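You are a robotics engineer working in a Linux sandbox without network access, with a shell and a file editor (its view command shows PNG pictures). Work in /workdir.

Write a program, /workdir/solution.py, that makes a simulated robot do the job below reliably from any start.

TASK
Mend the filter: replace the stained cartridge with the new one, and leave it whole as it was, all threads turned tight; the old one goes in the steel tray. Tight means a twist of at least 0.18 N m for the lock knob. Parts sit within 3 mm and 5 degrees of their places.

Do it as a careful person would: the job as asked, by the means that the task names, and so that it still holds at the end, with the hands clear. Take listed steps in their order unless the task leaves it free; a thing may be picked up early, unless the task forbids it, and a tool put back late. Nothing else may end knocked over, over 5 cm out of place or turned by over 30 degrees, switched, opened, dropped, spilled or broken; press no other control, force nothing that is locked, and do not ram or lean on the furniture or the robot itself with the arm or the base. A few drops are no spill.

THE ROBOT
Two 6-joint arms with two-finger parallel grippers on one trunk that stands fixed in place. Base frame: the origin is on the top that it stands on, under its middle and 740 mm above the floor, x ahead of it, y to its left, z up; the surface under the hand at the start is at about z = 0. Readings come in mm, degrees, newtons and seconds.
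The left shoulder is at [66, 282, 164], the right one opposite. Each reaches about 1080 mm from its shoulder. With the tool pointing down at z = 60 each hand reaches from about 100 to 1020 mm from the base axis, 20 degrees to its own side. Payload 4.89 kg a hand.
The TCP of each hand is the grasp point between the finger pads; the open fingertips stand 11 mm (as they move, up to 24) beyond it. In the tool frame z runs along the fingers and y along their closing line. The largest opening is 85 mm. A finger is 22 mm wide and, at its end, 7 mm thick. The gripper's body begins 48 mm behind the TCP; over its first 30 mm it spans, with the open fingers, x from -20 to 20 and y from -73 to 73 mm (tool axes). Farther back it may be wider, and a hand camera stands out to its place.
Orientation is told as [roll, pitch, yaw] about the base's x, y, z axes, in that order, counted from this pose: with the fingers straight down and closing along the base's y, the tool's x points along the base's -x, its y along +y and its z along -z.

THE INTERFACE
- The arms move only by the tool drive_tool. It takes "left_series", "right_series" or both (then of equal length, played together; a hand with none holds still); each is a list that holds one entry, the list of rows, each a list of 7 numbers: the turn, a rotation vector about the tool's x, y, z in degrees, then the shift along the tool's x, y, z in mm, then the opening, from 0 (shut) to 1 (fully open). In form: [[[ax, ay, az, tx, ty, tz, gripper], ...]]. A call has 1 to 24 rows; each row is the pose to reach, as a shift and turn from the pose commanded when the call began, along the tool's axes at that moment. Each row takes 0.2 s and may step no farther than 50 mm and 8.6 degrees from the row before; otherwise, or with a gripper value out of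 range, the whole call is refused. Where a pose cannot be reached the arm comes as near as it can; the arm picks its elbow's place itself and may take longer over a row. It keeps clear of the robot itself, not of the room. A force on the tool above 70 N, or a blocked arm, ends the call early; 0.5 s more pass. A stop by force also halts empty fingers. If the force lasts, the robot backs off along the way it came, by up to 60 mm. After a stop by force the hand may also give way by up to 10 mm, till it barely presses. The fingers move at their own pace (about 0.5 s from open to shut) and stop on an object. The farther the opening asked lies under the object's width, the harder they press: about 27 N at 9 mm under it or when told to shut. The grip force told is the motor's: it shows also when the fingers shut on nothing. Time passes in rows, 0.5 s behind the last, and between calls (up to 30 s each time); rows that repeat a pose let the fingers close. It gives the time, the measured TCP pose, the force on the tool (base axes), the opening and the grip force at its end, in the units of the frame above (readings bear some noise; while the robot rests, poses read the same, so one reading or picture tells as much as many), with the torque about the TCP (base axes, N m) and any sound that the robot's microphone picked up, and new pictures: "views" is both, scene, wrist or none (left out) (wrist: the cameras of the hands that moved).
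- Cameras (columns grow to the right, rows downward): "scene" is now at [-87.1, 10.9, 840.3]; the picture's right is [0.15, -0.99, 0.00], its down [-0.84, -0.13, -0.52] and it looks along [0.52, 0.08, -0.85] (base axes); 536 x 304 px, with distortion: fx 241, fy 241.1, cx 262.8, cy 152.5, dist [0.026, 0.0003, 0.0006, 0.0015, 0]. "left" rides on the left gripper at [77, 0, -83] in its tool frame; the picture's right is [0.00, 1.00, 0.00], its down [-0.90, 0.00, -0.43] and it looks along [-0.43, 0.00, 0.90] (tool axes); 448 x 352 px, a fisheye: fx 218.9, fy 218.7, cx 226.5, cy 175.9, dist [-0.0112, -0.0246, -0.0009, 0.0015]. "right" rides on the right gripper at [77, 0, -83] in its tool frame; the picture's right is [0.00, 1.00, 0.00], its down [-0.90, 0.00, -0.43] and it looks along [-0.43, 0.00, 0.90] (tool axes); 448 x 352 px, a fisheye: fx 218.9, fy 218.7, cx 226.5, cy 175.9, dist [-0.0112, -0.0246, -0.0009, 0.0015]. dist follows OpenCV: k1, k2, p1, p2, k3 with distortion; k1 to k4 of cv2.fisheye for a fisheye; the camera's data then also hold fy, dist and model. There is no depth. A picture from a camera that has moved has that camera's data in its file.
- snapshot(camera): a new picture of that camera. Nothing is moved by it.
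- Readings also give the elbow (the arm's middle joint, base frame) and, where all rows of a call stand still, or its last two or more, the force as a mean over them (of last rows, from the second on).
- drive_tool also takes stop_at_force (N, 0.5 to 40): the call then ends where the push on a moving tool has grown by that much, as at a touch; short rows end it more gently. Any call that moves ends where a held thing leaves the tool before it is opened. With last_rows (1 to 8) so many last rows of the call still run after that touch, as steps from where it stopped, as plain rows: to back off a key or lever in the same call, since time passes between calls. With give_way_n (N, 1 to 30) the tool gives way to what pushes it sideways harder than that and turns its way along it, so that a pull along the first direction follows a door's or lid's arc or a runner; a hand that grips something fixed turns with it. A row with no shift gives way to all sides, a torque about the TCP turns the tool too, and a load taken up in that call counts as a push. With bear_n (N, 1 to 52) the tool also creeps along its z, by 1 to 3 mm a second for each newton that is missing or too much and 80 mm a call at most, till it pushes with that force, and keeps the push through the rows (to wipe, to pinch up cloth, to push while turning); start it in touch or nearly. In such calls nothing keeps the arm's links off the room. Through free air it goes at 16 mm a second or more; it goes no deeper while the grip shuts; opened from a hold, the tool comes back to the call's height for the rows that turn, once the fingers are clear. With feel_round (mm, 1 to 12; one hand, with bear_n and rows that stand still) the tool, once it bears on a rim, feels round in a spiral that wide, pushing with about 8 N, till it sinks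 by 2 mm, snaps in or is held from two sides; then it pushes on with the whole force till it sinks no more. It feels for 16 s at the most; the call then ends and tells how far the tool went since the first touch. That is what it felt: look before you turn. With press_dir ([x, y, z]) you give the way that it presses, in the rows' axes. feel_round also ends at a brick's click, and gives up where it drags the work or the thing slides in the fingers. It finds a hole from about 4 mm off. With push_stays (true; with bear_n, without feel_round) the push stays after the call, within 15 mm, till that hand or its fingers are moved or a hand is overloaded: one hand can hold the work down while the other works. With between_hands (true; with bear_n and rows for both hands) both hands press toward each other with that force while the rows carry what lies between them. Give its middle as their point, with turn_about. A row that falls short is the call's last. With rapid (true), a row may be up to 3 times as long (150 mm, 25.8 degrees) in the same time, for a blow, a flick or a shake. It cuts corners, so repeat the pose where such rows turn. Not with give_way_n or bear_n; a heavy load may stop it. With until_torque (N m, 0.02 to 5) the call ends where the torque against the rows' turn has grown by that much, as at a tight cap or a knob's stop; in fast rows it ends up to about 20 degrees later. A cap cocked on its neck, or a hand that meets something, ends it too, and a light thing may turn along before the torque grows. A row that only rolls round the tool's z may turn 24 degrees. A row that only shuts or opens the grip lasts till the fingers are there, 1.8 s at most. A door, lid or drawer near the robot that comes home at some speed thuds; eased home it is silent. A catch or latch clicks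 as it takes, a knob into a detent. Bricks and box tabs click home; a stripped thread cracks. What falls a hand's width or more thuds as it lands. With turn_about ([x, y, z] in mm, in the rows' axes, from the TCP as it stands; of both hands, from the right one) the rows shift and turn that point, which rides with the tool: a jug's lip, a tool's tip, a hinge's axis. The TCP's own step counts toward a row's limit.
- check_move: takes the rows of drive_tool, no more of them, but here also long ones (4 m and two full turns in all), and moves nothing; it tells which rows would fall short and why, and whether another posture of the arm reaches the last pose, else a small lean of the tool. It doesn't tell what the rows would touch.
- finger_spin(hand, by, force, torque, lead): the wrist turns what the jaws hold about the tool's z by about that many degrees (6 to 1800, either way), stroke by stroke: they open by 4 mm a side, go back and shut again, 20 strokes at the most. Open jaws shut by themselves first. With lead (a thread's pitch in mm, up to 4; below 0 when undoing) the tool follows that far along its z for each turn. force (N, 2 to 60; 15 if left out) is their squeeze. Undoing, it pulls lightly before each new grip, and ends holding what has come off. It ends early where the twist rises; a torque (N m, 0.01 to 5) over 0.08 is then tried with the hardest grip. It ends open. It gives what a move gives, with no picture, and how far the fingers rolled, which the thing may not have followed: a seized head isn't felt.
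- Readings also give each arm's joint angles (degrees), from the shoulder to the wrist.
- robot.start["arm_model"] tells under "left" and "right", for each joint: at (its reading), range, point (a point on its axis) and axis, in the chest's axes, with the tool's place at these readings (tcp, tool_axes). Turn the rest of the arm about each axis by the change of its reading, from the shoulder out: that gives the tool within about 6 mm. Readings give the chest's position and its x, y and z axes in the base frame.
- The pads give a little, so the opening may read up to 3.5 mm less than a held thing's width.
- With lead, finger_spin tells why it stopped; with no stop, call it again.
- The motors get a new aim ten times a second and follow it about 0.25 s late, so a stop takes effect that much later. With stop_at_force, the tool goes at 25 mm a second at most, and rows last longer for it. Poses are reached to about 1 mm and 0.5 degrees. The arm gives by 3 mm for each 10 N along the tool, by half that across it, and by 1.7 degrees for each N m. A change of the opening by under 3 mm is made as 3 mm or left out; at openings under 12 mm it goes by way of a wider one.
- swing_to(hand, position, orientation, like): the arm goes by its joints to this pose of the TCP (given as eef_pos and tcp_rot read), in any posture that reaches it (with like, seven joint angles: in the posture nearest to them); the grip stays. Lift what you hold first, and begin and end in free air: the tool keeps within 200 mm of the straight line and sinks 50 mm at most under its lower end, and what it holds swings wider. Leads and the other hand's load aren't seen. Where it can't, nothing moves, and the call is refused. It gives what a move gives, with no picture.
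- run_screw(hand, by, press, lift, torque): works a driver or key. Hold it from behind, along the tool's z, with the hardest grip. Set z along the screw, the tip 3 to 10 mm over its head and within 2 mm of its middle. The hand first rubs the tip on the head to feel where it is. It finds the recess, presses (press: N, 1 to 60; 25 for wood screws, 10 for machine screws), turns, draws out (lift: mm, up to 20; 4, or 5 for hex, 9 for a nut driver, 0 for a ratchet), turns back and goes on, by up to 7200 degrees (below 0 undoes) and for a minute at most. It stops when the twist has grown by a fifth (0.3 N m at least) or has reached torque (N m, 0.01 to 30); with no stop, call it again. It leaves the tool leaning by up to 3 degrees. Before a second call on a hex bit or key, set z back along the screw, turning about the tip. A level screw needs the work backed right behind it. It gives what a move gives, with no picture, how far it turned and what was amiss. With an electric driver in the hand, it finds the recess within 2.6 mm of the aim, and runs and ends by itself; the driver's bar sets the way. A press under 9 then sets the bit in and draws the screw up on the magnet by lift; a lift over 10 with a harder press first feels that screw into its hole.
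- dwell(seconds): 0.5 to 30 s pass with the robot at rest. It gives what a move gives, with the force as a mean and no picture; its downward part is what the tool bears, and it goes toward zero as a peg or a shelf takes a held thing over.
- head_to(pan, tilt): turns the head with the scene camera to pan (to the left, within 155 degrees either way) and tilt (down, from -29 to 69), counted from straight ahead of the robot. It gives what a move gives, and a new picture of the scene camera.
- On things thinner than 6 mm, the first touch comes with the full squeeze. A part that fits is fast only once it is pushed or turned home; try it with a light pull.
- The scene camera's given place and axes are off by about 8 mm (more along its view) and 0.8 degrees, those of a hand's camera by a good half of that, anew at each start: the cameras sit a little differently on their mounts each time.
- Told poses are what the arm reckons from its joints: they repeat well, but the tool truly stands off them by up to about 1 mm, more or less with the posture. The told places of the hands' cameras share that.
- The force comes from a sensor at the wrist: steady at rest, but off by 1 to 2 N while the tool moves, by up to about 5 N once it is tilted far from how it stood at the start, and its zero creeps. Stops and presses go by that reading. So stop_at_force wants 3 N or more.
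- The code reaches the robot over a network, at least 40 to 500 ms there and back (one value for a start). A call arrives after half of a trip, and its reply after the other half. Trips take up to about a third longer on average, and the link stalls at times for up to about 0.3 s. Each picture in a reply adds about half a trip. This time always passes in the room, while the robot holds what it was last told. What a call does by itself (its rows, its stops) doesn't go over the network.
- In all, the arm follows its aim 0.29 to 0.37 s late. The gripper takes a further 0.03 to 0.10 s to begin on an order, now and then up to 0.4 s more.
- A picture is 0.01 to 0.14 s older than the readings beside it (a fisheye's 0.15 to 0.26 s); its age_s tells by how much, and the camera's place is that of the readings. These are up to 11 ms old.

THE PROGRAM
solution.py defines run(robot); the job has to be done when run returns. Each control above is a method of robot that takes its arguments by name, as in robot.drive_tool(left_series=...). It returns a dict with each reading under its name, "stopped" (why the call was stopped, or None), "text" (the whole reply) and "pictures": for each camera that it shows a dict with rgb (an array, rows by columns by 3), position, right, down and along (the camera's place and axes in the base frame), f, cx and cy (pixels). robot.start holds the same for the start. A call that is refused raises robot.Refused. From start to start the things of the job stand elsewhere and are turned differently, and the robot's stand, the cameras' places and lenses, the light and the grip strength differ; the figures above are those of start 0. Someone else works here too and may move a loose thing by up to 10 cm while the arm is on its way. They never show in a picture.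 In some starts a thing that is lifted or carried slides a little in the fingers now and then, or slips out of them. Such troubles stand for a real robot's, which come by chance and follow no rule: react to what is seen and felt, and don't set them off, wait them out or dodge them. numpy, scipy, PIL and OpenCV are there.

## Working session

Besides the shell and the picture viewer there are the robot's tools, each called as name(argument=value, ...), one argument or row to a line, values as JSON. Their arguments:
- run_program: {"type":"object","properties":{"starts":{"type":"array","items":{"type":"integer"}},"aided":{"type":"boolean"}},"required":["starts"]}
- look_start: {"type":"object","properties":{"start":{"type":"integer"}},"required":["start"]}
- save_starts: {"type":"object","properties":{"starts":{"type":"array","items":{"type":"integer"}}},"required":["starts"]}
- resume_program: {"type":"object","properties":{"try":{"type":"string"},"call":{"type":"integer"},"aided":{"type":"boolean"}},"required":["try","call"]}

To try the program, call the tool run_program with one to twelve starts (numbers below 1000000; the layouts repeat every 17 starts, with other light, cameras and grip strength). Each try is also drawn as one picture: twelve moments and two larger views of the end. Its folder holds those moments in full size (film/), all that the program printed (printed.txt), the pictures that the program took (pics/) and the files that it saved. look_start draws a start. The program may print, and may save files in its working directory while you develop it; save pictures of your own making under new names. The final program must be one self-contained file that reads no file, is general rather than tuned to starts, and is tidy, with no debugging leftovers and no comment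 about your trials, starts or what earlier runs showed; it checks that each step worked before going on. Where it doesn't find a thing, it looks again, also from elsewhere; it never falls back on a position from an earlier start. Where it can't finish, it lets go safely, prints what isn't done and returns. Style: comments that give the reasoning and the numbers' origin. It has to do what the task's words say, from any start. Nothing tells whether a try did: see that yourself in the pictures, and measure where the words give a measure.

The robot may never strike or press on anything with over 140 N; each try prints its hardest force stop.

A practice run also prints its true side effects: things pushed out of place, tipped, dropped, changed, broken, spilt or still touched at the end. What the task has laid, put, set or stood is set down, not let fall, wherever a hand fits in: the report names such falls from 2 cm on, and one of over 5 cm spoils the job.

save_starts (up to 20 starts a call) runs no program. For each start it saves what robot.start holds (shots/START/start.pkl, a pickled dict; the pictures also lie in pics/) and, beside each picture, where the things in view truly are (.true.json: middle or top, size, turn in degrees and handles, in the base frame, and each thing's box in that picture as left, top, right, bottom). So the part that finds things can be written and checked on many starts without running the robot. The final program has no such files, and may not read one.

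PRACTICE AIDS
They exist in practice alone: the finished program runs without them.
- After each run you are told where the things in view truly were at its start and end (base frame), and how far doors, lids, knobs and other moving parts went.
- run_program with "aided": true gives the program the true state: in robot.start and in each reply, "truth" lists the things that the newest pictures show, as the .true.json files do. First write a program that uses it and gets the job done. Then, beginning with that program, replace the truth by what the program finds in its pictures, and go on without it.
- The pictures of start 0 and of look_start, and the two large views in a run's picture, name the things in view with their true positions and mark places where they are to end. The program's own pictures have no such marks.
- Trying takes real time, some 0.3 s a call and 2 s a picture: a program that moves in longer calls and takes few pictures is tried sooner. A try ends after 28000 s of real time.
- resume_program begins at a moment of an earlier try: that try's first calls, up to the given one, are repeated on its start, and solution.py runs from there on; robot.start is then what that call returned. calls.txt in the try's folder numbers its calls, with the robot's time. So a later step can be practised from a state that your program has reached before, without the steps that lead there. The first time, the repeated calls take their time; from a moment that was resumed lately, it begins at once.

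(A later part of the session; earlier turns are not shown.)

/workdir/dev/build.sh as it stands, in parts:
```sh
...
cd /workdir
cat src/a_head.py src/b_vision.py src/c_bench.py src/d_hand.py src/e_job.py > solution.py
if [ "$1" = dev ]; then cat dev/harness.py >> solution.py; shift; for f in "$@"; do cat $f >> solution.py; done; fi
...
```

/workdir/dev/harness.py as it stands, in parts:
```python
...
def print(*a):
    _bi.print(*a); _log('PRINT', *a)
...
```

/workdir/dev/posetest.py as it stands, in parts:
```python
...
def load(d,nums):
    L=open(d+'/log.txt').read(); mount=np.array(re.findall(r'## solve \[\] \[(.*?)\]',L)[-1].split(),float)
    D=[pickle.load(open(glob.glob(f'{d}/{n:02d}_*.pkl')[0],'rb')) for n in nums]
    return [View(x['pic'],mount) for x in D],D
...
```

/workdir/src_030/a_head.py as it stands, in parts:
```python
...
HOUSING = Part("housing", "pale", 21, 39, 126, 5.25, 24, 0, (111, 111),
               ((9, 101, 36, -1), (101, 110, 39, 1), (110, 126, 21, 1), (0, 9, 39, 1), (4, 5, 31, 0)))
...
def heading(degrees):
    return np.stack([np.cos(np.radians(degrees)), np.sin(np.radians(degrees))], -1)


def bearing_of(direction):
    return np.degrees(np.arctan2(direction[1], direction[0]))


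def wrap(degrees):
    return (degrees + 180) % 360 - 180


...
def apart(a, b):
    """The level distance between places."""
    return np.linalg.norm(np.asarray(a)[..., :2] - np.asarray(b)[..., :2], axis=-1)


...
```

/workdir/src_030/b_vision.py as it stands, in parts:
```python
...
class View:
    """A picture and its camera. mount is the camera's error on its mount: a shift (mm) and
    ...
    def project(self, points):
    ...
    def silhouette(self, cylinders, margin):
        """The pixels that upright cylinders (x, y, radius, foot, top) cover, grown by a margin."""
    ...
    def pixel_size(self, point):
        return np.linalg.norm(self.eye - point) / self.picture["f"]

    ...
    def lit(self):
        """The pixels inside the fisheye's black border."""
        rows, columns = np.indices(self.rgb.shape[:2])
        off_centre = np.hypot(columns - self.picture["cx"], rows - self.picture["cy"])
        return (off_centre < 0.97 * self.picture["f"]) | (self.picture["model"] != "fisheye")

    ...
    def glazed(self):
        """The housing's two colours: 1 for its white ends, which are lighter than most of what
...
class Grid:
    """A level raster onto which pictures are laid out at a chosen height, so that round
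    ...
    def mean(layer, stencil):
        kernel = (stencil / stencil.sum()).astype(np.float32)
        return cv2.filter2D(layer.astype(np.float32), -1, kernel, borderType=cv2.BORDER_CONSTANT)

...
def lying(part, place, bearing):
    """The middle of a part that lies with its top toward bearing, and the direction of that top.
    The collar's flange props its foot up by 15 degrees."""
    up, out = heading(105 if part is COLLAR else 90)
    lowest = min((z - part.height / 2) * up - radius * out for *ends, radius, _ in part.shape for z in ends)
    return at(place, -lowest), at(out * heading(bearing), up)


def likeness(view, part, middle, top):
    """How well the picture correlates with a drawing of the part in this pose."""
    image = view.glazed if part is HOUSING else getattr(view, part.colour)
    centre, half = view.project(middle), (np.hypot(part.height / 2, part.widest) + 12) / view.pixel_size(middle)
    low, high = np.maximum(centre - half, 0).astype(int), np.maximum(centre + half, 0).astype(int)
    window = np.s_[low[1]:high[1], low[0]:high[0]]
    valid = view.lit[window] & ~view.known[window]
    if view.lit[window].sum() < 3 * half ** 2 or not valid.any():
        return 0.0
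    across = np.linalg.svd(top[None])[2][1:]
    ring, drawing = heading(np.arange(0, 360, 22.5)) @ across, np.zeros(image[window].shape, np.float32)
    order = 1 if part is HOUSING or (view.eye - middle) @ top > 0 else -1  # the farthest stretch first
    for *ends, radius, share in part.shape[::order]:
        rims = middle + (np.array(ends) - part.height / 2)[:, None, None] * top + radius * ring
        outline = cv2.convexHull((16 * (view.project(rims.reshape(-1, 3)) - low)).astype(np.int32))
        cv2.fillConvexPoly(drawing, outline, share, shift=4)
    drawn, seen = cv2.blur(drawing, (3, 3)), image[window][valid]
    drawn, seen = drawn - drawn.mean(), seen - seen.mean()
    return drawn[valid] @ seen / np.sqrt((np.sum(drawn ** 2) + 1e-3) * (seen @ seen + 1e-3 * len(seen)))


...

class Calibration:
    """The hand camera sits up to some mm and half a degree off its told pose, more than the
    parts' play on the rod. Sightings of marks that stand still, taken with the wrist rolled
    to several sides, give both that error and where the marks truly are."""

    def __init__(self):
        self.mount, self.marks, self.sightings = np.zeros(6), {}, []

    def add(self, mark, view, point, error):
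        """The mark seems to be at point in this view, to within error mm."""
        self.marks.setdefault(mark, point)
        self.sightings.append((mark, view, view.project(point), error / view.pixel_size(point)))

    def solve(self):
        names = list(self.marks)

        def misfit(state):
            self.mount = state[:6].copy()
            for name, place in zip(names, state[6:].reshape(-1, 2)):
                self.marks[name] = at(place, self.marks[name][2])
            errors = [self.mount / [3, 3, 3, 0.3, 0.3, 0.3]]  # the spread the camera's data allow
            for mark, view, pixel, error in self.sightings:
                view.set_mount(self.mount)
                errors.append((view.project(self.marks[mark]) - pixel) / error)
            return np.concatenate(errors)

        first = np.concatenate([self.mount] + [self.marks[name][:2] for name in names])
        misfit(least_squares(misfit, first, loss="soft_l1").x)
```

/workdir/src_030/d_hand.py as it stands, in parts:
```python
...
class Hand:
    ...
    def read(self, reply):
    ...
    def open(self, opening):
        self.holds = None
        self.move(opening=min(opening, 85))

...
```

```bash
cd /workdir; grep -l "filter:\[[^]]*\]/tilt9" runs/*/log.txt | while read f; do d=$(dirname $f); echo $d $(grep -c "filter:\[[^]]*\]/tilt\(9\|8[0-9]\)" $f) $(ls $d/*.pkl 2>/dev/null | wc -l) $(ls $d/bench.pk 2>/dev/null) $(grep -c "find_lying \[\[\] housing" $f); done
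```

```text
runs/021_start10 2 17 runs/021_start10/bench.pk 0
runs/025_start0 4 56 runs/025_start0/bench.pk 2
runs/025_start12 41 53 runs/025_start12/bench.pk 19
runs/026_start11 43 81 runs/026_start11/bench.pk 14
runs/027_start9 2 40 runs/027_start9/bench.pk 2
runs/028_start15 32 49 runs/028_start15/bench.pk 27
```

```bash
cd /workdir; cat > dev/flip_test.py <<'EOF'
import pickle,glob,numpy as np,re,sys,os
exec(''.join(open(f'/workdir/src/{n}.py').read() for n in ['a_head','b_vision','c_bench','d_hand','e_job']))
np.set_printoptions(precision=2,suppress=True,linewidth=200)
def like2(view, part, middle, top, shape):
    image = view.glazed
    centre, half = view.project(middle), (np.hypot(part.height / 2, part.widest) + 12) / view.pixel_size(middle)
    low, high = np.maximum(centre - half, 0).astype(int), np.maximum(centre + half, 0).astype(int)
    window = np.s_[low[1]:high[1], low[0]:high[0]]
    valid = view.lit[window] & ~view.known[window]
    if view.lit[window].sum() < 3 * half ** 2 or not valid.any():
        return 0.0
    across = np.linalg.svd(top[None])[2][1:]
    ring, drawing = heading(np.arange(0, 360, 22.5)) @ across, np.zeros(image[window].shape, np.float32)
    along=(view.eye - middle) @ top + part.height/2
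    for *ends, radius, share in shape:
        if ends[0]==ends[1] and along>ends[0]: continue
        rims = middle + (np.array(ends) - part.height / 2)[:, None, None] * top + radius * ring
        outline = cv2.convexHull((16 * (view.project(rims.reshape(-1, 3)) - low)).astype(np.int32))
        cv2.fillConvexPoly(drawing, outline, share, shift=4)
    drawn, seen = cv2.blur(drawing, (3, 3)), image[window][valid]
    drawn, seen = drawn - drawn.mean(), seen - seen.mean()
    return drawn[valid] @ seen / np.sqrt((np.sum(drawn ** 2) + 1e-3) * (seen @ seen + 1e-3 * len(seen)))
T,C,N,F=(9,101,36,-1),(101,110,39,1),(110,126,21,1),(0,9,39,1)
SH={'A':(T,C,N,F,(4,5,31,0)),
    'B':(T,C,N,(101,101,36,0),F,(4,5,31,0)),
    'C':(T,C,N,(101,101,36,0),F,(4,5,31,-0.5)),
    'D':(T,C,N,(101,101,36,-0.3),F,(4,5,33,-0.6)),
    'E':(T,C,N,(101,101,36,0.3),F,(4,5,33,-0.6))}
def fit(views,state,shape):
    f=lambda s:-np.mean([like2(v,HOUSING,*lying(HOUSING,s[:2],s[2]),shape) for v in views])
    r=minimize(f,state,method='Nelder-Mead',options={'initial_simplex':np.vstack([state,state+np.diag([4,4,5])]),'maxfev':50})
    return r.x,-r.fun
if not os.path.exists('/tmp/flip2.pk'):
    cases=[]
    for d in 'runs/021_start10 runs/025_start0 runs/025_start12 runs/026_start11 runs/027_start9 runs/028_start15'.split():
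        L=open(d+'/log.txt').read(); mount=np.array(re.findall(r'## solve \[\] \[(.*?)\]',L)[-1].split(),float); groups={}
        for f in sorted(glob.glob(d+'/*.pkl')):
            x=pickle.load(open(f,'rb')); t=[t for t in x['truth'] or [] if t['name'].endswith('housing') and 85<t['tilt']<95 and t['centre'][2]<45]
            if t and apart(t[0]['centre'],x['p'])<150: groups.setdefault(tuple(np.round(np.array(t[0]['centre'][:2])/8)),[]).append((f,np.array(t[0]['centre'][:2],float)))
        for g in groups.values():
            fs=[f for f,_ in g][:4]; c=g[0][1]; V=[View(pickle.load(open(f,'rb'))['pic'],mount) for f in fs]
            b=max(range(0,360,5),key=lambda b:np.mean([likeness(v,HOUSING,*lying(HOUSING,c,b)) for v in V]))
            cases.append(dict(d=d,files=fs,mount=mount,c=c,b=b))
    for c in pickle.load(open('/tmp/flip.pk','rb')):
        if 'start45' in c['d']: cases.append(dict(c,c=c['c'][:2],b=bearing_of(c['u'])))
        if 'start68' in c['d']: cases.append(dict(c,c=c['c'][:2]-16*c['u'][:2],b=bearing_of(-c['u'])))
    pickle.dump(cases,open('/tmp/flip2.pk','wb'))
for c in pickle.load(open('/tmp/flip2.pk','rb')):
    V=[View(pickle.load(open(f,'rb'))['pic'],c['mount']) for f in c['files']]
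    things=pickle.load(open(c['d']+'/bench.pk','rb'))[2]
    for v in V: v.known=v.silhouette(np.vstack(things[:2]),5)
    out=[]
    for k,shape in SH.items():
        x,s=fit(V,np.array([*c['c'],c['b']]),shape); x2,s2=fit(V,np.array([*(c['c']-16*heading(c['b'])),c['b']+180]),shape)
        out.append(f"{k} {s:.2f} {s-s2:+.2f} e{apart(x,c['c']):.0f}")
    print(c['d'][5:],len(V),c['c'].round(),round(c['b']),' | '.join(out),flush=True)
EOF
time python dev/flip_test.py
```

```text
021_start10 1 [279. -95.] 60 A 0.64 -0.02 e3 | B 0.64 -0.01 e3 | C 0.60 -0.01 e3 | D 0.57 -0.02 e2 | E 0.59 +0.00 e3
025_start0 3 [177. 322.] 230 A 0.81 +0.06 e1 | B 0.76 +0.03 e0 | C 0.72 +0.04 e0 | D 0.67 +0.02 e0 | E 0.72 +0.05 e1
025_start12 4 [476. 453.] 255 A 0.58 +0.17 e3 | B 0.58 +0.21 e2 | C 0.53 +0.19 e3 | D 0.50 +0.08 e2 | E 0.50 +0.01 e2
026_start11 4 [252. 138.] 150 A 0.80 +0.11 e1 | B 0.73 +0.05 e0 | C 0.73 +0.12 e0 | D 0.68 +0.11 e0 | E 0.76 +0.18 e1
027_start9 2 [347. 228.] 260 A 0.70 +0.10 e1 | B 0.70 +0.07 e2 | C 0.68 +0.13 e2 | D 0.66 +0.16 e1 | E 0.68 +0.17 e1
028_start15 3 [ 176. -194.] 260 A 0.55 +0.01 e1 | B 0.53 +0.01 e1 | C 0.51 +0.02 e2 | D 0.48 +0.02 e1 | E 0.50 +0.02 e1
028_start15 2 [ 185. -198.] 255 A 0.56 -0.01 e1 | B 0.56 -0.02 e1 | C 0.53 -0.04 e1 | D 0.51 -0.04 e1 | E 0.52 -0.05 e1
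028_start15 4 [ 187. -207.] 260 A 0.48 -0.01 e1 | B 0.48 +0.03 e1 | C 0.45 +0.02 e1 | D 0.42 +0.02 e1 | E 0.43 -0.01 e1
031_start45 3 [175.  52.] -89 A 0.73 +0.06 e0 | B 0.72 +0.04 e1 | C 0.70 +0.06 e1 | D 0.66 +0.06 e2 | E 0.68 +0.06 e0
031_start45 3 [178.  50.] -117 A 0.73 +0.04 e0 | B 0.72 +0.04 e0 | C 0.69 +0.03 e1 | D 0.67 +0.03 e1 | E 0.67 -0.01 e0
031_start45 4 [182.  45.] -147 A 0.86 +0.02 e0 | B 0.84 +0.02 e0 | C 0.80 +0.02 e0 | D 0.76 +0.02 e0 | E 0.78 +0.00 e0
031_start45 3 [181.  49.] -177 A 0.87 +0.01 e0 | B 0.85 +0.02 e1 | C 0.81 -0.00 e1 | D 0.76 +0.01 e0 | E 0.78 -0.02 e0
031_start45 4 [237. -87.] 93 A 0.71 +0.04 e0 | B 0.72 +0.05 e1 | C 0.70 +0.05 e1 | D 0.67 +0.05 e1 | E 0.68 +0.05 e1
033_start68 3 [198. 216.] 91 A 0.63 -0.04 e0 | B 0.70 +0.02 e2 | C 0.66 +0.01 e2 | D 0.65 +0.01 e2 | E 0.63 -0.01 e0
033_start68 4 [202. 223.] 91 A 0.62 -0.02 e0 | B 0.69 +0.03 e2 | C 0.65 +0.01 e2 | D 0.64 +0.01 e2 | E 0.62 -0.01 e2
033_start68 4 [202. 230.] 91 A 0.62 -0.02 e1 | B 0.68 +0.03 e2 | C 0.64 +0.00 e2 | D 0.62 -0.00 e2 | E 0.61 -0.02 e2
033_start68 4 [201. 236.] 92 A 0.63 -0.03 e1 | B 0.70 +0.03 e0 | C 0.66 +0.01 e1 | D 0.64 -0.00 e1 | E 0.62 -0.02 e1
033_start68 4 [201. 242.] 92 A 0.62 -0.03 e1 | B 0.69 +0.03 e1 | C 0.66 +0.01 e1 | D 0.63 +0.00 e1 | E 0.61 -0.02 e1
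033_start68 3 [200. 250.] 93 A 0.57 -0.07 e0 | B 0.66 +0.02 e1 | C 0.62 -0.00 e1 | D 0.60 -0.01 e1 | E 0.58 -0.03 e1
033_start68 3 [198. 258.] 95 A 0.57 -0.06 e1 | B 0.66 +0.03 e1 | C 0.63 +0.01 e2 | D 0.61 +0.01 e2 | E 0.59 -0.01 e2
real	1m5.128s
user	1m4.562s
sys	0m0.548s
```

```bash
cd /workdir; cat > dev/neck_test.py <<'EOF'
import pickle,glob,numpy as np,re,sys,os
exec(''.join(open(f'/workdir/src/{n}.py').read() for n in ['a_head','b_vision','c_bench','d_hand','e_job']))
np.set_printoptions(precision=2,suppress=True,linewidth=200)
def cover(view,middle,top,start,end,radius):
    ring=heading(np.arange(0,360,22.5))@np.linalg.svd(top[None])[2][1:]
    rims=middle+(np.array([start,end])-63)[:,None,None]*top+radius*ring
    m=np.zeros(view.rgb.shape[:2],np.uint8); cv2.fillConvexPoly(m,cv2.convexHull((16*view.project(rims.reshape(-1,3))).astype(np.int32)),1,shift=4)
    return m>0
def neck(view,middle,top):
    px=cover(view,middle,top,110,124,18)&~cover(view,middle,top,-3,113,41)&view.lit&~view.known
    return view.glazed[px].sum(),px.sum()
def fit(views,state):
    f=lambda s:-np.mean([likeness(v,HOUSING,*lying(HOUSING,s[:2],s[2])) for v in views])
    r=minimize(f,state,method='Nelder-Mead',options={'initial_simplex':np.vstack([state,state+np.diag([4,4,5])]),'maxfev':50})
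    return r.x,-r.fun
for c in pickle.load(open('/tmp/flip2.pk','rb')):
    V=[View(pickle.load(open(f,'rb'))['pic'],c['mount']) for f in c['files']]
    things=pickle.load(open(c['d']+'/bench.pk','rb'))[2]
    for v in V: v.known=v.silhouette(np.vstack(things[:2]),5)
    out=[]
    for st in (np.array([*c['c'],c['b']]),np.array([*(c['c']-16*heading(c['b'])),c['b']+180])):
        x,s=fit(V,st); N=np.array([neck(v,*lying(HOUSING,x[:2],x[2])) for v in V])
        out.append(f"{s:.2f} neck {N[:,0].sum()/(N[:,1].sum()+20):.2f} "+' '.join(f'{a/(b+1e-9):.1f}/{b:.0f}' for a,b in N))
    print(c['d'][5:],' || '.join(out),flush=True)
EOF
time python dev/neck_test.py
```

```text
021_start10 0.64 neck 0.00 0.0/0 || 0.65 neck 0.00 0.0/80
025_start0 0.81 neck 0.90 0.9/281 1.0/188 0.0/0 || 0.74 neck 0.00 0.0/0 0.0/35 0.0/297
025_start12 0.58 neck 0.28 0.0/102 0.0/0 0.5/366 0.1/165 || 0.42 neck 0.00 0.0/0 0.0/0 0.0/0 0.0/42
026_start11 0.80 neck 0.64 0.6/36 1.0/2 0.0/0 1.0/39 || 0.69 neck 0.00 0.0/0 0.0/0 0.0/0 0.0/0
027_start9 0.70 neck 0.22 0.2/10 0.3/69 || 0.60 neck 0.00 0.0/111 0.0/0
028_start15 0.55 neck 0.26 0.5/34 -0.1/117 0.5/152 || 0.55 neck 0.03 0.0/118 0.0/72 0.0/2
028_start15 0.56 neck 0.09 0.4/109 0.0/366 || 0.57 neck 0.00 0.0/78 0.0/0
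028_start15 0.48 neck 0.45 0.1/96 0.5/167 0.0/103 0.9/160 || 0.49 neck 0.00 0.0/88 0.0/8 0.0/85 0.0/7
031_start45 0.73 neck 0.61 0.5/178 0.7/277 1.0/6 || 0.67 neck 0.00 0.0/36 0.0/0 0.0/100
031_start45 0.73 neck 0.63 0.5/255 0.8/393 0.5/102 || 0.69 neck 0.00 0.0/3 0.0/0 0.0/41
031_start45 0.86 neck 0.53 0.6/405 0.7/236 0.0/0 0.0/99 || 0.83 neck 0.00 0.0/0 0.0/15 0.0/303 0.0/18
031_start45 0.87 neck 0.33 0.4/363 0.1/60 0.1/103 || 0.86 neck 0.00 0.0/0 0.0/150 0.0/18
031_start45 0.71 neck 0.73 0.6/135 0.0/0 0.8/287 0.7/77 || 0.67 neck 0.01 0.0/77 0.0/346 0.0/0 0.1/68
033_start68 0.63 neck 0.35 0.4/40 0.0/0 0.5/35 || 0.68 neck 0.01 0.0/175 0.0/273 0.0/108
033_start68 0.62 neck 0.80 0.4/24 0.0/0 0.9/414 0.0/0 || 0.64 neck -0.00 0.0/200 -0.0/247 0.0/0 0.0/54
033_start68 0.62 neck 0.82 0.5/5 0.0/0 0.9/445 0.0/0 || 0.65 neck 0.00 0.0/246 0.0/229 0.0/0 0.0/54
033_start68 0.63 neck 0.84 0.1/1 0.0/0 0.9/409 0.0/0 || 0.66 neck 0.00 0.0/253 0.0/188 0.0/0 0.0/56
033_start68 0.62 neck 0.86 0.0/0 0.0/0 0.9/399 0.0/0 || 0.65 neck 0.00 0.0/286 0.0/179 0.0/0 0.0/56
033_start68 0.57 neck 0.00 0.0/0 0.0/0 0.0/0 || 0.64 neck 0.00 0.0/303 0.0/163 0.0/56
033_start68 0.57 neck 0.00 0.0/0 0.0/0 0.0/0 || 0.63 neck 0.00 0.0/319 0.0/140 0.0/60
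real	0m14.509s
user	0m14.367s
sys	0m0.296s
```

```bash
cd /workdir; python - <<'EOF'
p='src/b_vision.py'
s=open(p).read()
a=s.index('def likeness('); b=s.index('class Calibration')
new='''def draw(view, part, stretches, middle, top):
    """These stretches of the part in this pose, each painted over the ones before it."""
    ring = heading(np.arange(0, 360, 22.5)) @ np.linalg.svd(top[None])[2][1:]
    drawing = np.zeros(view.lit.shape, np.float32)
    for *ends, radius, share in stretches:
        rims = middle + (np.array(ends) - part.height / 2)[:, None, None] * top + radius * ring
        outline = cv2.convexHull((16 * view.project(rims.reshape(-1, 3))).astype(np.int32))
        cv2.fillConvexPoly(drawing, outline, share, shift=4)
    return drawing


def likeness(view, part, middle, top):
    """How well the picture correlates with a drawing of the part in this pose."""
    image = view.glazed if part is HOUSING else getattr(view, part.colour)
    centre, half = view.project(middle), (np.hypot(part.height / 2, part.widest) + 12) / view.pixel_size(middle)
    low, high = np.maximum(centre - half, 0).astype(int), np.maximum(centre + half, 0).astype(int)
    window = np.s_[low[1]:high[1], low[0]:high[0]]
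    valid = view.lit[window] & ~view.known[window]
    if view.lit[window].sum() < 3 * half ** 2 or not valid.any():
        return 0.0
    order = 1 if part is HOUSING or (view.eye - middle) @ top > 0 else -1  # the farthest stretch first
    drawn, seen = cv2.blur(draw(view, part, part.shape[::order], middle, top)[window], (3, 3)), image[window][valid]
    drawn, seen = drawn - drawn.mean(), seen - seen.mean()
    return drawn[valid] @ seen / np.sqrt((np.sum(drawn ** 2) + 1e-3) * (seen @ seen + 1e-3 * len(seen)))


def neck_shows(views, middle, top):
    """How white the pictures are where the housing's neck would stand out from its body.
    A neck that is hidden counts for a little more than bare bench does."""
    stretches = (110, 124, 18, 1), (-3, 113, 41, 0)  # both with 2 or 3 mm to spare
    seen = [view.glazed[(draw(view, HOUSING, stretches, middle, top) > 0) & view.lit & ~view.known]
            for view in views]
    return np.concatenate([np.full(20, 0.1), *seen]).mean()


def find_lying(views, part, places):
    """How the part lies at about one of these places. Gives (likeness, middle, direction of its top)."""
    def misfit(state):
        return -np.mean([likeness(view, part, *lying(part, state[:2], state[2])) for view in views])

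    firsts = [min(((*place, bearing) for place in places), key=misfit) for bearing in range(0, 360, 20)]
    fits = [minimize(misfit, state, method="Nelder-Mead",
                     options={"initial_simplex": np.vstack([state, state + np.diag([5, 5, 10])]), "maxfev": 70})
            for state in sorted(firsts, key=misfit)[:6]]
    best = min(fits, key=lambda fit: fit.fun)
    middle, top = lying(part, best.x[:2], best.x[2])
    if part is HOUSING:  # but for its 16 mm of neck, it looks the same end for end
        middle, top = max((middle, top), (middle - 16 * top, -top), key=lambda pose: neck_shows(views, *pose))
    return -best.fun, middle, top


'''
s=s[:a]+new+s[b:]
open(p,'w').write(s)
EOF
cat > dev/neck_test2.py <<'EOF'
import pickle,glob,numpy as np,re,sys,os,time
exec(''.join(open(f'/workdir/src/{n}.py').read() for n in ['a_head','b_vision','c_bench','d_hand','e_job']))
np.set_printoptions(precision=1,suppress=True,linewidth=200)
for c in pickle.load(open('/tmp/flip2.pk','rb')):
    V=[View(pickle.load(open(f,'rb'))['pic'],c['mount']) for f in c['files']]
    things=pickle.load(open(c['d']+'/bench.pk','rb'))[2]
    for v in V: v.known=v.silhouette(np.vstack(things[:2]),5)
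    t=time.time(); lead=c['c']-8*heading(c['b'])
    s,m,u=find_lying(V,HOUSING,Grid(lead-10,lead+11,5).xy.reshape(-1,2))
    print(c['d'][5:],f"{s:.2f} off {apart(m,c['c']):.1f} turn {wrap(bearing_of(u)-c['b']):.0f}  {time.time()-t:.1f}s",flush=True)
EOF
python dev/neck_test2.py; dev/build.sh dev;  awk 'length>120' src/*_*.py | wc -l; sed -n 225,229p runs/033_start68/calls.txt | cut -c1-120
```

```text
021_start10 0.66 off 4.3 turn 3  1.1s
025_start0 0.81 off 0.8 turn -2  4.4s
025_start12 0.58 off 2.4 turn -0  5.1s
026_start11 0.80 off 0.7 turn -0  5.3s
027_start9 0.71 off 1.3 turn 2  3.4s
028_start15 0.55 off 0.5 turn -1  5.0s
028_start15 0.57 off 1.5 turn -0  3.4s
028_start15 0.49 off 0.9 turn -2  5.9s
031_start45 0.73 off 0.1 turn -0  4.7s
031_start45 0.73 off 0.4 turn -0  4.7s
031_start45 0.86 off 0.2 turn -0  6.9s
031_start45 0.87 off 0.1 turn -0  4.0s
031_start45 0.71 off 0.2 turn 0  5.0s
033_start68 0.68 off 0.5 turn 1  3.9s
033_start68 0.64 off 0.1 turn 0  6.1s
033_start68 0.65 off 0.1 turn -0  5.8s
033_start68 0.66 off 0.2 turn 0  6.3s
033_start68 0.65 off 0.1 turn -0  6.6s
033_start68 0.64 off 0.1 turn -0  4.3s
033_start68 0.63 off 0.1 turn -0  4.5s
1533 solution.py
0
225 452.8 s drive_tool
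226 453.8 s drive_tool
227 456.7 s drive_tool
228 457.9 s drive_tool
229 459.0 s drive_tool
```

run_program(
  starts=[68,75,76,77,78,79,80,81,82,83,84,85],
)

```text
start 68: the program ran to its end; ended at 650 s after 322 calls; force stops 0; side effects: none; picture: runs/034_start68/film.png
truly, at the start (base frame, mm): new cartridge middle [388.0, -69.0, 38.0], turned 160.0 degrees; filter housing middle [355.0, 70.0, 87.0], turned -90.0 degrees; lock knob middle [355.0, 70.0, 159.0], turned -90.0 degrees; stained cartridge middle [355.0, 70.0, 70.0], turned -90.0 degrees; filter scrap top [415.0, 242.0, 4.0], turned -86.0 degrees; leaflet middle [600.0, 51.0, 133.0], turned -89.0 degrees; steel tray middle [415.0, 242.0, 14.0], turned -86.0 degrees; enamel dish middle [415.0, -305.0, 25.0], turned -90.0 degrees; cup peg middle [385.0, 600.0, 48.0], turned 90.0 degrees
truly, at the end (base frame, mm): new cartridge middle [356.0, 70.0, 70.0], turned 144.0 degrees; filter housing middle [355.0, 70.0, 87.0], turned -97.0 degrees; lock knob middle [355.0, 70.0, 159.0], turned -130.0 degrees; stained cartridge middle [417.0, 241.0, 42.0], turned -90.0 degrees; filter scrap top [415.0, 242.0, 4.0], turned -86.0 degrees; leaflet middle [600.0, 51.0, 133.0], turned -89.0 degrees; steel tray middle [415.0, 242.0, 14.0], turned -86.0 degrees; leaflet middle [614.0, -520.0, 133.0], turned -90.0 degrees; enamel dish middle [415.0, -305.0, 25.0], turned -90.0 degrees; press frame middle [395.0, -520.0, 62.0], turned -90.0 degrees; cucumber piece middle [306.0, -305.0, 21.0], turned -90.0 degrees; cucumber piece middle [244.0, -305.0, 21.0], turned -90.0 degrees
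Trying again: the housing slipped out of the fingers.
  found housing [203. 154.  63.] None None
Done: the filter is whole and tight, with the new cartridge in it and the old one in the tray.

start 75: the program ran to its end; ended at 637 s after 307 calls; force stops 0; side effects: none; picture: runs/034_start75/film.png
truly, at the start (base frame, mm): new cartridge middle [299.0, 299.0, 38.0], turned -179.0 degrees; filter housing middle [305.0, 470.0, 87.0], turned -90.0 degrees; lock knob middle [305.0, 470.0, 159.0], turned -90.0 degrees; stained cartridge middle [305.0, 470.0, 70.0], turned -90.0 degrees; filter scrap top [250.0, 659.0, 4.0], turned -92.0 degrees; enamel dish middle [365.0, 95.0, 25.0], turned -90.0 degrees; cucumber piece middle [256.0, 95.0, 21.0], turned -90.0 degrees; leaflet middle [564.0, -120.0, 133.0], turned -90.0 degrees; cucumber piece middle [194.0, 95.0, 21.0], turned -90.0 degrees; leaflet middle [512.0, 425.0, 133.0], turned -88.0 degrees; bamboo board middle [225.0, 95.0, 5.0], turned -90.0 degrees; press frame middle [345.0, -120.0, 62.0], turned -90.0 degrees; yoke bar middle [210.0, -120.0, 8.0], turned -90.0 degrees
truly, at the end (base frame, mm): new cartridge middle [305.0, 470.0, 70.0], turned -179.0 degrees; filter housing middle [306.0, 470.0, 87.0], turned -90.0 degrees; lock knob middle [305.0, 470.0, 159.0], turned -108.0 degrees; stained cartridge middle [241.0, 659.0, 42.0], turned -90.0 degrees; filter scrap top [250.0, 659.0, 4.0], turned -92.0 degrees; leaflet middle [512.0, 425.0, 133.0], turned -88.0 degrees; steel tray middle [250.0, 659.0, 14.0], turned -92.0 degrees; leaflet middle [564.0, -120.0, 133.0], turned -90.0 degrees; press frame middle [345.0, -120.0, 62.0], turned -90.0 degrees; enamel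 dish middle [365.0, 95.0, 25.0], turned -90.0 degrees; cucumber piece middle [256.0, 95.0, 21.0], turned -90.0 degrees; yoke bar middle [210.0, -120.0, 8.0], turned -90.0 degrees; cucumber piece middle [194.0, 95.0, 21.0], turned -90.0 degrees; bamboo board middle [225.0, 95.0, 5.0], turned -90.0 degrees
Stopped: the left arm didn't get to its aim (out of reach). Not done: screw the lock knob tight.

start 76: the program ran to its end; ended at 618 s after 314 calls; force stops 0; side effects: none; picture: runs/034_start76/film.png
truly, at the start (base frame, mm): new cartridge middle [409.0, -83.0, 38.0], turned -59.0 degrees; filter housing middle [355.0, 70.0, 87.0], turned -90.0 degrees; lock knob middle [355.0, 70.0, 159.0], turned -90.0 degrees; stained cartridge middle [355.0, 70.0, 70.0], turned -90.0 degrees; filter scrap top [349.0, 300.0, 4.0], turned -120.0 degrees; leaflet middle [570.0, 103.0, 133.0], turned -92.0 degrees; steel tray middle [349.0, 300.0, 14.0], turned -120.0 degrees
truly, at the end (base frame, mm): new cartridge middle [355.0, 69.0, 70.0], turned -58.0 degrees; filter housing middle [354.0, 70.0, 87.0], turned -90.0 degrees; lock knob middle [355.0, 70.0, 159.0], turned -135.0 degrees; stained cartridge middle [348.0, 304.0, 42.0], turned -90.0 degrees; filter scrap top [349.0, 300.0, 4.0], turned -120.0 degrees; leaflet middle [570.0, 103.0, 133.0], turned -92.0 degrees; steel tray middle [349.0, 300.0, 14.0], turned -120.0 degrees; leaflet middle [614.0, -520.0, 133.0], turned -90.0 degrees; enamel dish middle [415.0, -305.0, 25.0], turned -90.0 degrees; press frame middle [395.0, -520.0, 62.0], turned -90.0 degrees; cucumber piece middle [306.0, -305.0, 21.0], turned -90.0 degrees; cucumber piece middle [244.0, -305.0, 21.0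], turned -90.0 degrees
Done: the filter is whole and tight, with the new cartridge in it and the old one in the tray.

start 77: the program ran to its end; ended at 605 s after 304 calls; force stops 0; side effects: none; picture: runs/034_start77/film.png
truly, at the start (base frame, mm): new cartridge middle [440.0, -77.0, 38.0], turned -98.0 degrees; filter housing middle [355.0, 70.0, 87.0], turned -90.0 degrees; lock knob middle [355.0, 70.0, 159.0], turned -90.0 degrees; stained cartridge middle [355.0, 70.0, 70.0], turned -90.0 degrees; filter scrap top [213.0, 180.0, 4.0], turned -116.0 degrees; leaflet middle [591.0, 184.0, 133.0], turned -87.0 degrees; enamel dish middle [415.0, -305.0, 25.0], turned -90.0 degrees; cucumber piece middle [306.0, -305.0, 21.0], turned -90.0 degrees
truly, at the end (base frame, mm): new cartridge middle [355.0, 70.0, 70.0], turned -172.0 degrees; filter housing middle [355.0, 70.0, 87.0], turned -90.0 degrees; lock knob middle [355.0, 70.0, 159.0], turned -132.0 degrees; stained cartridge middle [207.0, 178.0, 42.0], turned -90.0 degrees; filter scrap top [213.0, 180.0, 4.0], turned -116.0 degrees; steel tray middle [213.0, 180.0, 14.0], turned -116.0 degrees; leaflet middle [591.0, 184.0, 133.0], turned -87.0 degrees; leaflet middle [614.0, -520.0, 133.0], turned -90.0 degrees; enamel dish middle [415.0, -305.0, 25.0], turned -90.0 degrees; press frame middle [395.0, -520.0, 62.0], turned -90.0 degrees; cucumber piece middle [306.0, -305.0, 21.0], turned -90.0 degrees; yoke bar middle [260.0, -520.0, 8.0], turned -90.0 degrees; cucumber piece middle [244.0, -305.0, 21.0], turned -90.0 degrees; bamboo board middle [275.0, -305.0, 5.0], turned -90.0 degrees
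Done: the filter is whole and tight, with the new cartridge in it and the old one in the tray.

start 78: the program ran to its end; ended at 657 s after 335 calls; force stops 0; side effects: none; picture: runs/034_start78/film.png
truly, at the start (base frame, mm): new cartridge middle [240.0, 7.0, 38.0], turned 75.0 degrees; filter housing middle [355.0, 70.0, 87.0], turned -90.0 degrees; lock knob middle [355.0, 70.0, 159.0], turned -90.0 degrees; stained cartridge middle [355.0, 70.0, 70.0], turned -90.0 degrees; filter scrap top [283.0, 245.0, 4.0], turned -73.0 degrees; leaflet middle [568.0, 3.0, 133.0], turned -84.0 degrees; enamel dish middle [415.0, -305.0, 25.0], turned -90.0 degrees; steel tray middle [283.0, 245.0, 14.0], turned -73.0 degrees
truly, at the end (base frame, mm): new cartridge middle [355.0, 70.0, 70.0], turned 75.0 degrees; filter housing middle [355.0, 70.0, 87.0], turned -88.0 degrees; lock knob middle [355.0, 70.0, 159.0], turned -139.0 degrees; stained cartridge middle [276.0, 247.0, 42.0], turned -98.0 degrees; filter scrap top [283.0, 245.0, 4.0], turned -73.0 degrees; leaflet middle [568.0, 3.0, 133.0], turned -84.0 degrees; steel tray middle [283.0, 245.0, 14.0], turned -73.0 degrees; leaflet middle [614.0, -520.0, 133.0], turned -90.0 degrees; enamel dish middle [415.0, -305.0, 25.0], turned -90.0 degrees; press frame middle [395.0, -520.0, 62.0], turned -90.0 degrees; cucumber piece middle [306.0, -305.0, 21.0], turned -90.0 degrees; yoke bar middle [260.0, -520.0, 8.0], turned -90.0 degrees; cucumber piece middle [244.0, -305.0, 21.0], turned -90.0 degrees; bamboo board middle [275.0, -305.0, 5.0], turned -90.0 degrees
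Trying again: the housing isn't standing where it was.
  found housing [138. -81.  63.] None None
Done: the filter is whole and tight, with the new cartridge in it and the old one in the tray.

start 79: the program ran to its end; ended at 646 s after 307 calls; force stops 0; side effects: none; picture: runs/034_start79/film.png
truly, at the start (base frame, mm): new cartridge middle [260.0, -134.0, 38.0], turned 174.0 degrees; filter housing middle [355.0, 70.0, 87.0], turned -90.0 degrees; lock knob middle [355.0, 70.0, 159.0], turned -90.0 degrees; stained cartridge middle [355.0, 70.0, 70.0], turned -90.0 degrees; filter scrap top [348.0, 296.0, 4.0], turned -106.0 degrees; leaflet middle [604.0, 29.0, 133.0], turned -95.0 degrees; steel tray middle [348.0, 296.0, 14.0], turned -106.0 degrees; cup peg middle [385.0, 600.0, 48.0], turned 90.0 degrees; enamel dish middle [415.0, -305.0, 25.0], turned -90.0 degrees; cup peg middle [320.0, 600.0, 48.0], turned 90.0 degrees; cucumber piece middle [306.0, -305.0, 21.0], turned -90.0 degrees
truly, at the end (base frame, mm): new cartridge middle [355.0, 70.0, 70.0], turned 174.0 degrees; filter housing middle [355.0, 71.0, 87.0], turned -90.0 degrees; lock knob middle [355.0, 70.0, 159.0], turned -165.0 degrees; stained cartridge middle [345.0, 300.0, 42.0], turned -90.0 degrees; filter scrap top [348.0, 296.0, 4.0], turned -106.0 degrees; leaflet middle [604.0, 29.0, 133.0], turned -95.0 degrees; steel tray middle [348.0, 296.0, 14.0], turned -106.0 degrees; leaflet middle [614.0, -520.0, 133.0], turned -90.0 degrees; enamel dish middle [415.0, -305.0, 25.0], turned -90.0 degrees; press frame middle [395.0, -520.0, 62.0], turned -90.0 degrees; cucumber piece middle [306.0, -305.0, 21.0], turned -90.0 degrees; yoke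 bar middle [260.0, -520.0, 8.0], turned -90.0 degrees; cucumber piece middle [244.0, -305.0, 21.0], turned -90.0 degrees; bamboo board middle [275.0, -305.0, 5.0], turned -90.0 degrees
Done: the filter is whole and tight, with the new cartridge in it and the old one in the tray.

start 80: the program ran to its end; ended at 648 s after 331 calls; force stops 0; side effects: none; picture: runs/034_start80/film.png
truly, at the start (base frame, mm): new cartridge middle [279.0, -79.0, 38.0], turned 43.0 degrees; filter housing middle [355.0, 70.0, 87.0], turned -90.0 degrees; lock knob middle [355.0, 70.0, 159.0], turned -90.0 degrees; stained cartridge middle [355.0, 70.0, 70.0], turned -90.0 degrees; filter scrap top [263.0, 280.0, 4.0], turned -75.0 degrees; leaflet middle [572.0, 24.0, 133.0], turned -99.0 degrees; cup peg middle [385.0, 600.0, 48.0], turned 90.0 degrees; enamel dish middle [415.0, -305.0, 25.0], turned -90.0 degrees; cup peg middle [385.0, 675.0, 48.0], turned 90.0 degrees; cup peg middle [320.0, 600.0, 48.0], turned 90.0 degrees
truly, at the end (base frame, mm): new cartridge middle [355.0, 70.0, 70.0], turned 43.0 degrees; filter housing middle [355.0, 70.0, 87.0], turned -90.0 degrees; lock knob middle [355.0, 70.0, 159.0], turned -134.0 degrees; stained cartridge middle [261.0, 286.0, 42.0], turned -90.0 degrees; filter scrap top [263.0, 280.0, 4.0], turned -75.0 degrees; leaflet middle [572.0, 24.0, 133.0], turned -99.0 degrees; steel tray middle [263.0, 280.0, 14.0], turned -75.0 degrees; leaflet middle [614.0, -520.0, 133.0], turned -90.0 degrees; enamel dish middle [415.0, -305.0, 25.0], turned -90.0 degrees; press frame middle [395.0, -520.0, 62.0], turned -90.0 degrees; cucumber piece middle [306.0, -305.0, 21.0], turned -90.0 degrees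; cucumber piece middle [244.0, -305.0, 21.0], turned -90.0 degrees
Trying again: the lock knob slid in the fingers.
Done: the filter is whole and tight, with the new cartridge in it and the old one in the tray.

start 81: the program ran to its end; ended at 647 s after 376 calls; force stops 0; side effects: none; picture: runs/034_start81/film.png
truly, at the start (base frame, mm): new cartridge middle [220.0, 316.0, 38.0], turned 166.0 degrees; filter housing middle [305.0, 470.0, 87.0], turned -90.0 degrees; sealing collar middle [305.0, 470.0, 116.0], turned -90.0 degrees; lock knob middle [305.0, 470.0, 159.0], turned -90.0 degrees; stained cartridge middle [305.0, 470.0, 70.0], turned -90.0 degrees; filter scrap top [263.0, 671.0, 4.0], turned -55.0 degrees; chopstick cup middle [180.0, 1070.0, 40.0], turned -90.0 degrees; cup peg middle [270.0, 1075.0, 48.0], turned 90.0 degrees; cup peg middle [335.0, 1075.0, 48.0], turned 90.0 degrees; cup peg middle [270.0, 1000.0, 48.0], turned 90.0 degrees; cup divider middle [150.0, 985.0, 47.0], turned -90.0 degrees; scourer dish middle [80.0, 1075.0, 14.0], turned 90.0 degrees; cup peg middle [335.0, 1000.0, 48.0], turned 90.0 degrees; enamel dish middle [365.0, 95.0, 25.0], turned -90.0 degrees; cucumber piece middle [256.0, 95.0, 21.0], turned -90.0 degrees; leaflet middle [564.0, -120.0, 133.0], turned -90.0 degrees
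truly, at the end (base frame, mm): new cartridge middle [306.0, 470.0, 70.0], turned 61.0 degrees; filter housing middle [305.0, 470.0, 87.0], turned -90.0 degrees; lock knob middle [305.0, 470.0, 159.0], turned 175.0 degrees; stained cartridge middle [259.0, 668.0, 42.0], turned -90.0 degrees; filter scrap top [263.0, 671.0, 4.0], turned -55.0 degrees; leaflet middle [528.0, 611.0, 133.0], turned -82.0 degrees; steel tray middle [263.0, 671.0, 14.0], turned -55.0 degrees; leaflet middle [564.0, -120.0, 133.0], turned -90.0 degrees; press frame middle [345.0, -120.0, 62.0], turned -90.0 degrees; enamel dish middle [365.0, 95.0, 25.0], turned -90.0 degrees; cucumber piece middle [256.0, 95.0, 21.0], turned -90.0 degrees; cucumber piece middle [194.0, 95.0, 21.0], turned -90.0 degrees; yoke bar middle [210.0, -120.0, 8.0], turned -90.0 degrees; bamboo board middle [225.0, 95.0, 5.0], turned -90.0 degrees
Done: the filter is whole and tight, with the new cartridge in it and the old one in the tray.

start 82: the program ran to its end; ended at 617 s after 305 calls; force stops 0; side effects: none; picture: runs/034_start82/film.png
truly, at the start (base frame, mm): new cartridge middle [325.0, -196.0, 38.0], turned -90.0 degrees; filter housing middle [355.0, 70.0, 87.0], turned -90.0 degrees; lock knob middle [355.0, 70.0, 159.0], turned -90.0 degrees; stained cartridge middle [355.0, 70.0, 70.0], turned -90.0 degrees; filter scrap top [217.0, 167.0, 4.0], turned -94.0 degrees; leaflet middle [571.0, 19.0, 133.0], turned -91.0 degrees
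truly, at the end (base frame, mm): new cartridge middle [355.0, 70.0, 70.0], turned -15.0 degrees; filter housing middle [355.0, 70.0, 87.0], turned -90.0 degrees; lock knob middle [355.0, 70.0, 159.0], turned -136.0 degrees; stained cartridge middle [213.0, 168.0, 42.0], turned -90.0 degrees; filter scrap top [217.0, 167.0, 4.0], turned -94.0 degrees; leaflet middle [571.0, 19.0, 133.0], turned -91.0 degrees; steel tray middle [217.0, 167.0, 14.0], turned -94.0 degrees; cucumber piece middle [306.0, -305.0, 21.0], turned -90.0 degrees; leaflet middle [614.0, -520.0, 133.0], turned -90.0 degrees; press frame middle [395.0, -520.0, 62.0], turned -90.0 degrees; enamel dish middle [415.0, -305.0, 25.0], turned -90.0 degrees; cucumber piece middle [244.0, -305.0, 21.0], turned -90.0 degrees
Done: the filter is whole and tight, with the new cartridge in it and the old one in the tray.

start 83: the program ran to its end; ended at 665 s after 309 calls; force stops 0; side effects: none; picture: runs/034_start83/film.png
truly, at the start (base frame, mm): new cartridge middle [351.0, -66.0, 38.0], turned -72.0 degrees; filter housing middle [355.0, 70.0, 87.0], turned -90.0 degrees; lock knob middle [355.0, 70.0, 159.0], turned -90.0 degrees; stained cartridge middle [355.0, 70.0, 70.0], turned -90.0 degrees; filter scrap top [318.0, 220.0, 4.0], turned -80.0 degrees; leaflet middle [566.0, 171.0, 133.0], turned -88.0 degrees; enamel dish middle [415.0, -305.0, 25.0], turned -90.0 degrees; cucumber piece middle [306.0, -305.0, 21.0], turned -90.0 degrees
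truly, at the end (base frame, mm): new cartridge middle [356.0, 70.0, 70.0], turned -72.0 degrees; filter housing middle [355.0, 70.0, 87.0], turned -90.0 degrees; lock knob middle [355.0, 70.0, 159.0], turned -135.0 degrees; stained cartridge middle [315.0, 216.0, 42.0], turned -95.0 degrees; leaflet middle [566.0, 171.0, 133.0], turned -88.0 degrees; steel tray middle [318.0, 220.0, 14.0], turned -80.0 degrees; leaflet middle [614.0, -520.0, 133.0], turned -90.0 degrees; enamel dish middle [415.0, -305.0, 25.0], turned -90.0 degrees; press frame middle [395.0, -520.0, 62.0], turned -90.0 degrees; cucumber piece middle [306.0, -305.0, 21.0], turned -90.0 degrees; cucumber piece middle [244.0, -305.0, 21.0], turned -90.0 degrees; yoke bar middle [260.0, -520.0, 8.0], turned -90.0 degrees; bamboo board middle [275.0, -305.0, 5.0], turned -90.0 degrees
Done: the filter is whole and tight, with the new cartridge in it and the old one in the tray.

start 84: the program ran to its end; ended at 646 s after 303 calls; force stops 0; side effects: none; picture: runs/034_start84/film.png
truly, at the start (base frame, mm): new cartridge middle [363.0, -61.0, 38.0], turned -48.0 degrees; filter housing middle [355.0, 70.0, 87.0], turned -90.0 degrees; lock knob middle [355.0, 70.0, 159.0], turned -90.0 degrees; stained cartridge middle [355.0, 70.0, 70.0], turned -90.0 degrees; filter scrap top [223.0, 186.0, 4.0], turned -87.0 degrees; leaflet middle [598.0, 94.0, 133.0], turned -87.0 degrees
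truly, at the end (base frame, mm): new cartridge middle [354.0, 69.0, 70.0], turned -47.0 degrees; filter housing middle [355.0, 70.0, 87.0], turned -90.0 degrees; lock knob middle [355.0, 70.0, 159.0], turned -134.0 degrees; stained cartridge middle [222.0, 186.0, 42.0], turned -93.0 degrees; filter scrap top [223.0, 186.0, 4.0], turned -87.0 degrees; leaflet middle [598.0, 94.0, 133.0], turned -87.0 degrees; steel tray middle [223.0, 186.0, 14.0], turned -87.0 degrees; leaflet middle [614.0, -520.0, 133.0], turned -90.0 degrees; enamel dish middle [415.0, -305.0, 25.0], turned -90.0 degrees; press frame middle [395.0, -520.0, 62.0], turned -90.0 degrees; cucumber piece middle [306.0, -305.0, 21.0], turned -90.0 degrees; cucumber piece middle [244.0, -305.0, 21.0], turned -90.0 degrees
Done: the filter is whole and tight, with the new cartridge in it and the old one in the tray.

start 85: the program ran to its end; ended at 976 s after 430 calls; force stops 0; side effects: none; picture: runs/034_start85/film.png
truly, at the start (base frame, mm): new cartridge middle [388.0, -69.0, 38.0], turned 160.0 degrees; filter housing middle [355.0, 70.0, 87.0], turned -90.0 degrees; lock knob middle [355.0, 70.0, 159.0], turned -90.0 degrees; stained cartridge middle [355.0, 70.0, 70.0], turned -90.0 degrees; filter scrap top [415.0, 242.0, 4.0], turned -86.0 degrees; leaflet middle [600.0, 51.0, 133.0], turned -89.0 degrees; steel tray middle [415.0, 242.0, 14.0], turned -86.0 degrees; enamel dish middle [415.0, -305.0, 25.0], turned -90.0 degrees; cup peg middle [385.0, 600.0, 48.0], turned 90.0 degrees; cucumber piece middle [306.0, -305.0, 21.0], turned -90.0 degrees
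truly, at the end (base frame, mm): new cartridge middle [355.0, 70.0, 70.0], turned 144.0 degrees; filter housing middle [354.0, 70.0, 87.0], turned -90.0 degrees; lock knob middle [355.0, 70.0, 159.0], turned -134.0 degrees; stained cartridge middle [411.0, 241.0, 42.0], turned -90.0 degrees; filter scrap top [415.0, 242.0, 4.0], turned -86.0 degrees; leaflet middle [600.0, 51.0, 133.0], turned -89.0 degrees; steel tray middle [415.0, 242.0, 14.0], turned -86.0 degrees; leaflet middle [614.0, -520.0, 133.0], turned -90.0 degrees; enamel dish middle [415.0, -305.0, 25.0], turned -90.0 degrees; press frame middle [395.0, -520.0, 62.0], turned -90.0 degrees; cucumber piece middle [306.0, -305.0, 21.0], turned -90.0 degrees; cucumber piece middle [244.0, -305.0, 21.0], turned -90.0 degrees
Trying again: the sealing collar slipped out of the fingers.
  found sealing c [290. -33.   9.] None None
  found sealing c [ 203. -146.    9.] None None
Trying again: the sealing collar slipped out of the fingers.
  found sealing c [109. -95.   9.] None None
Done: the filter is whole and tight, with the new cartridge in it and the old one in the tray.
```

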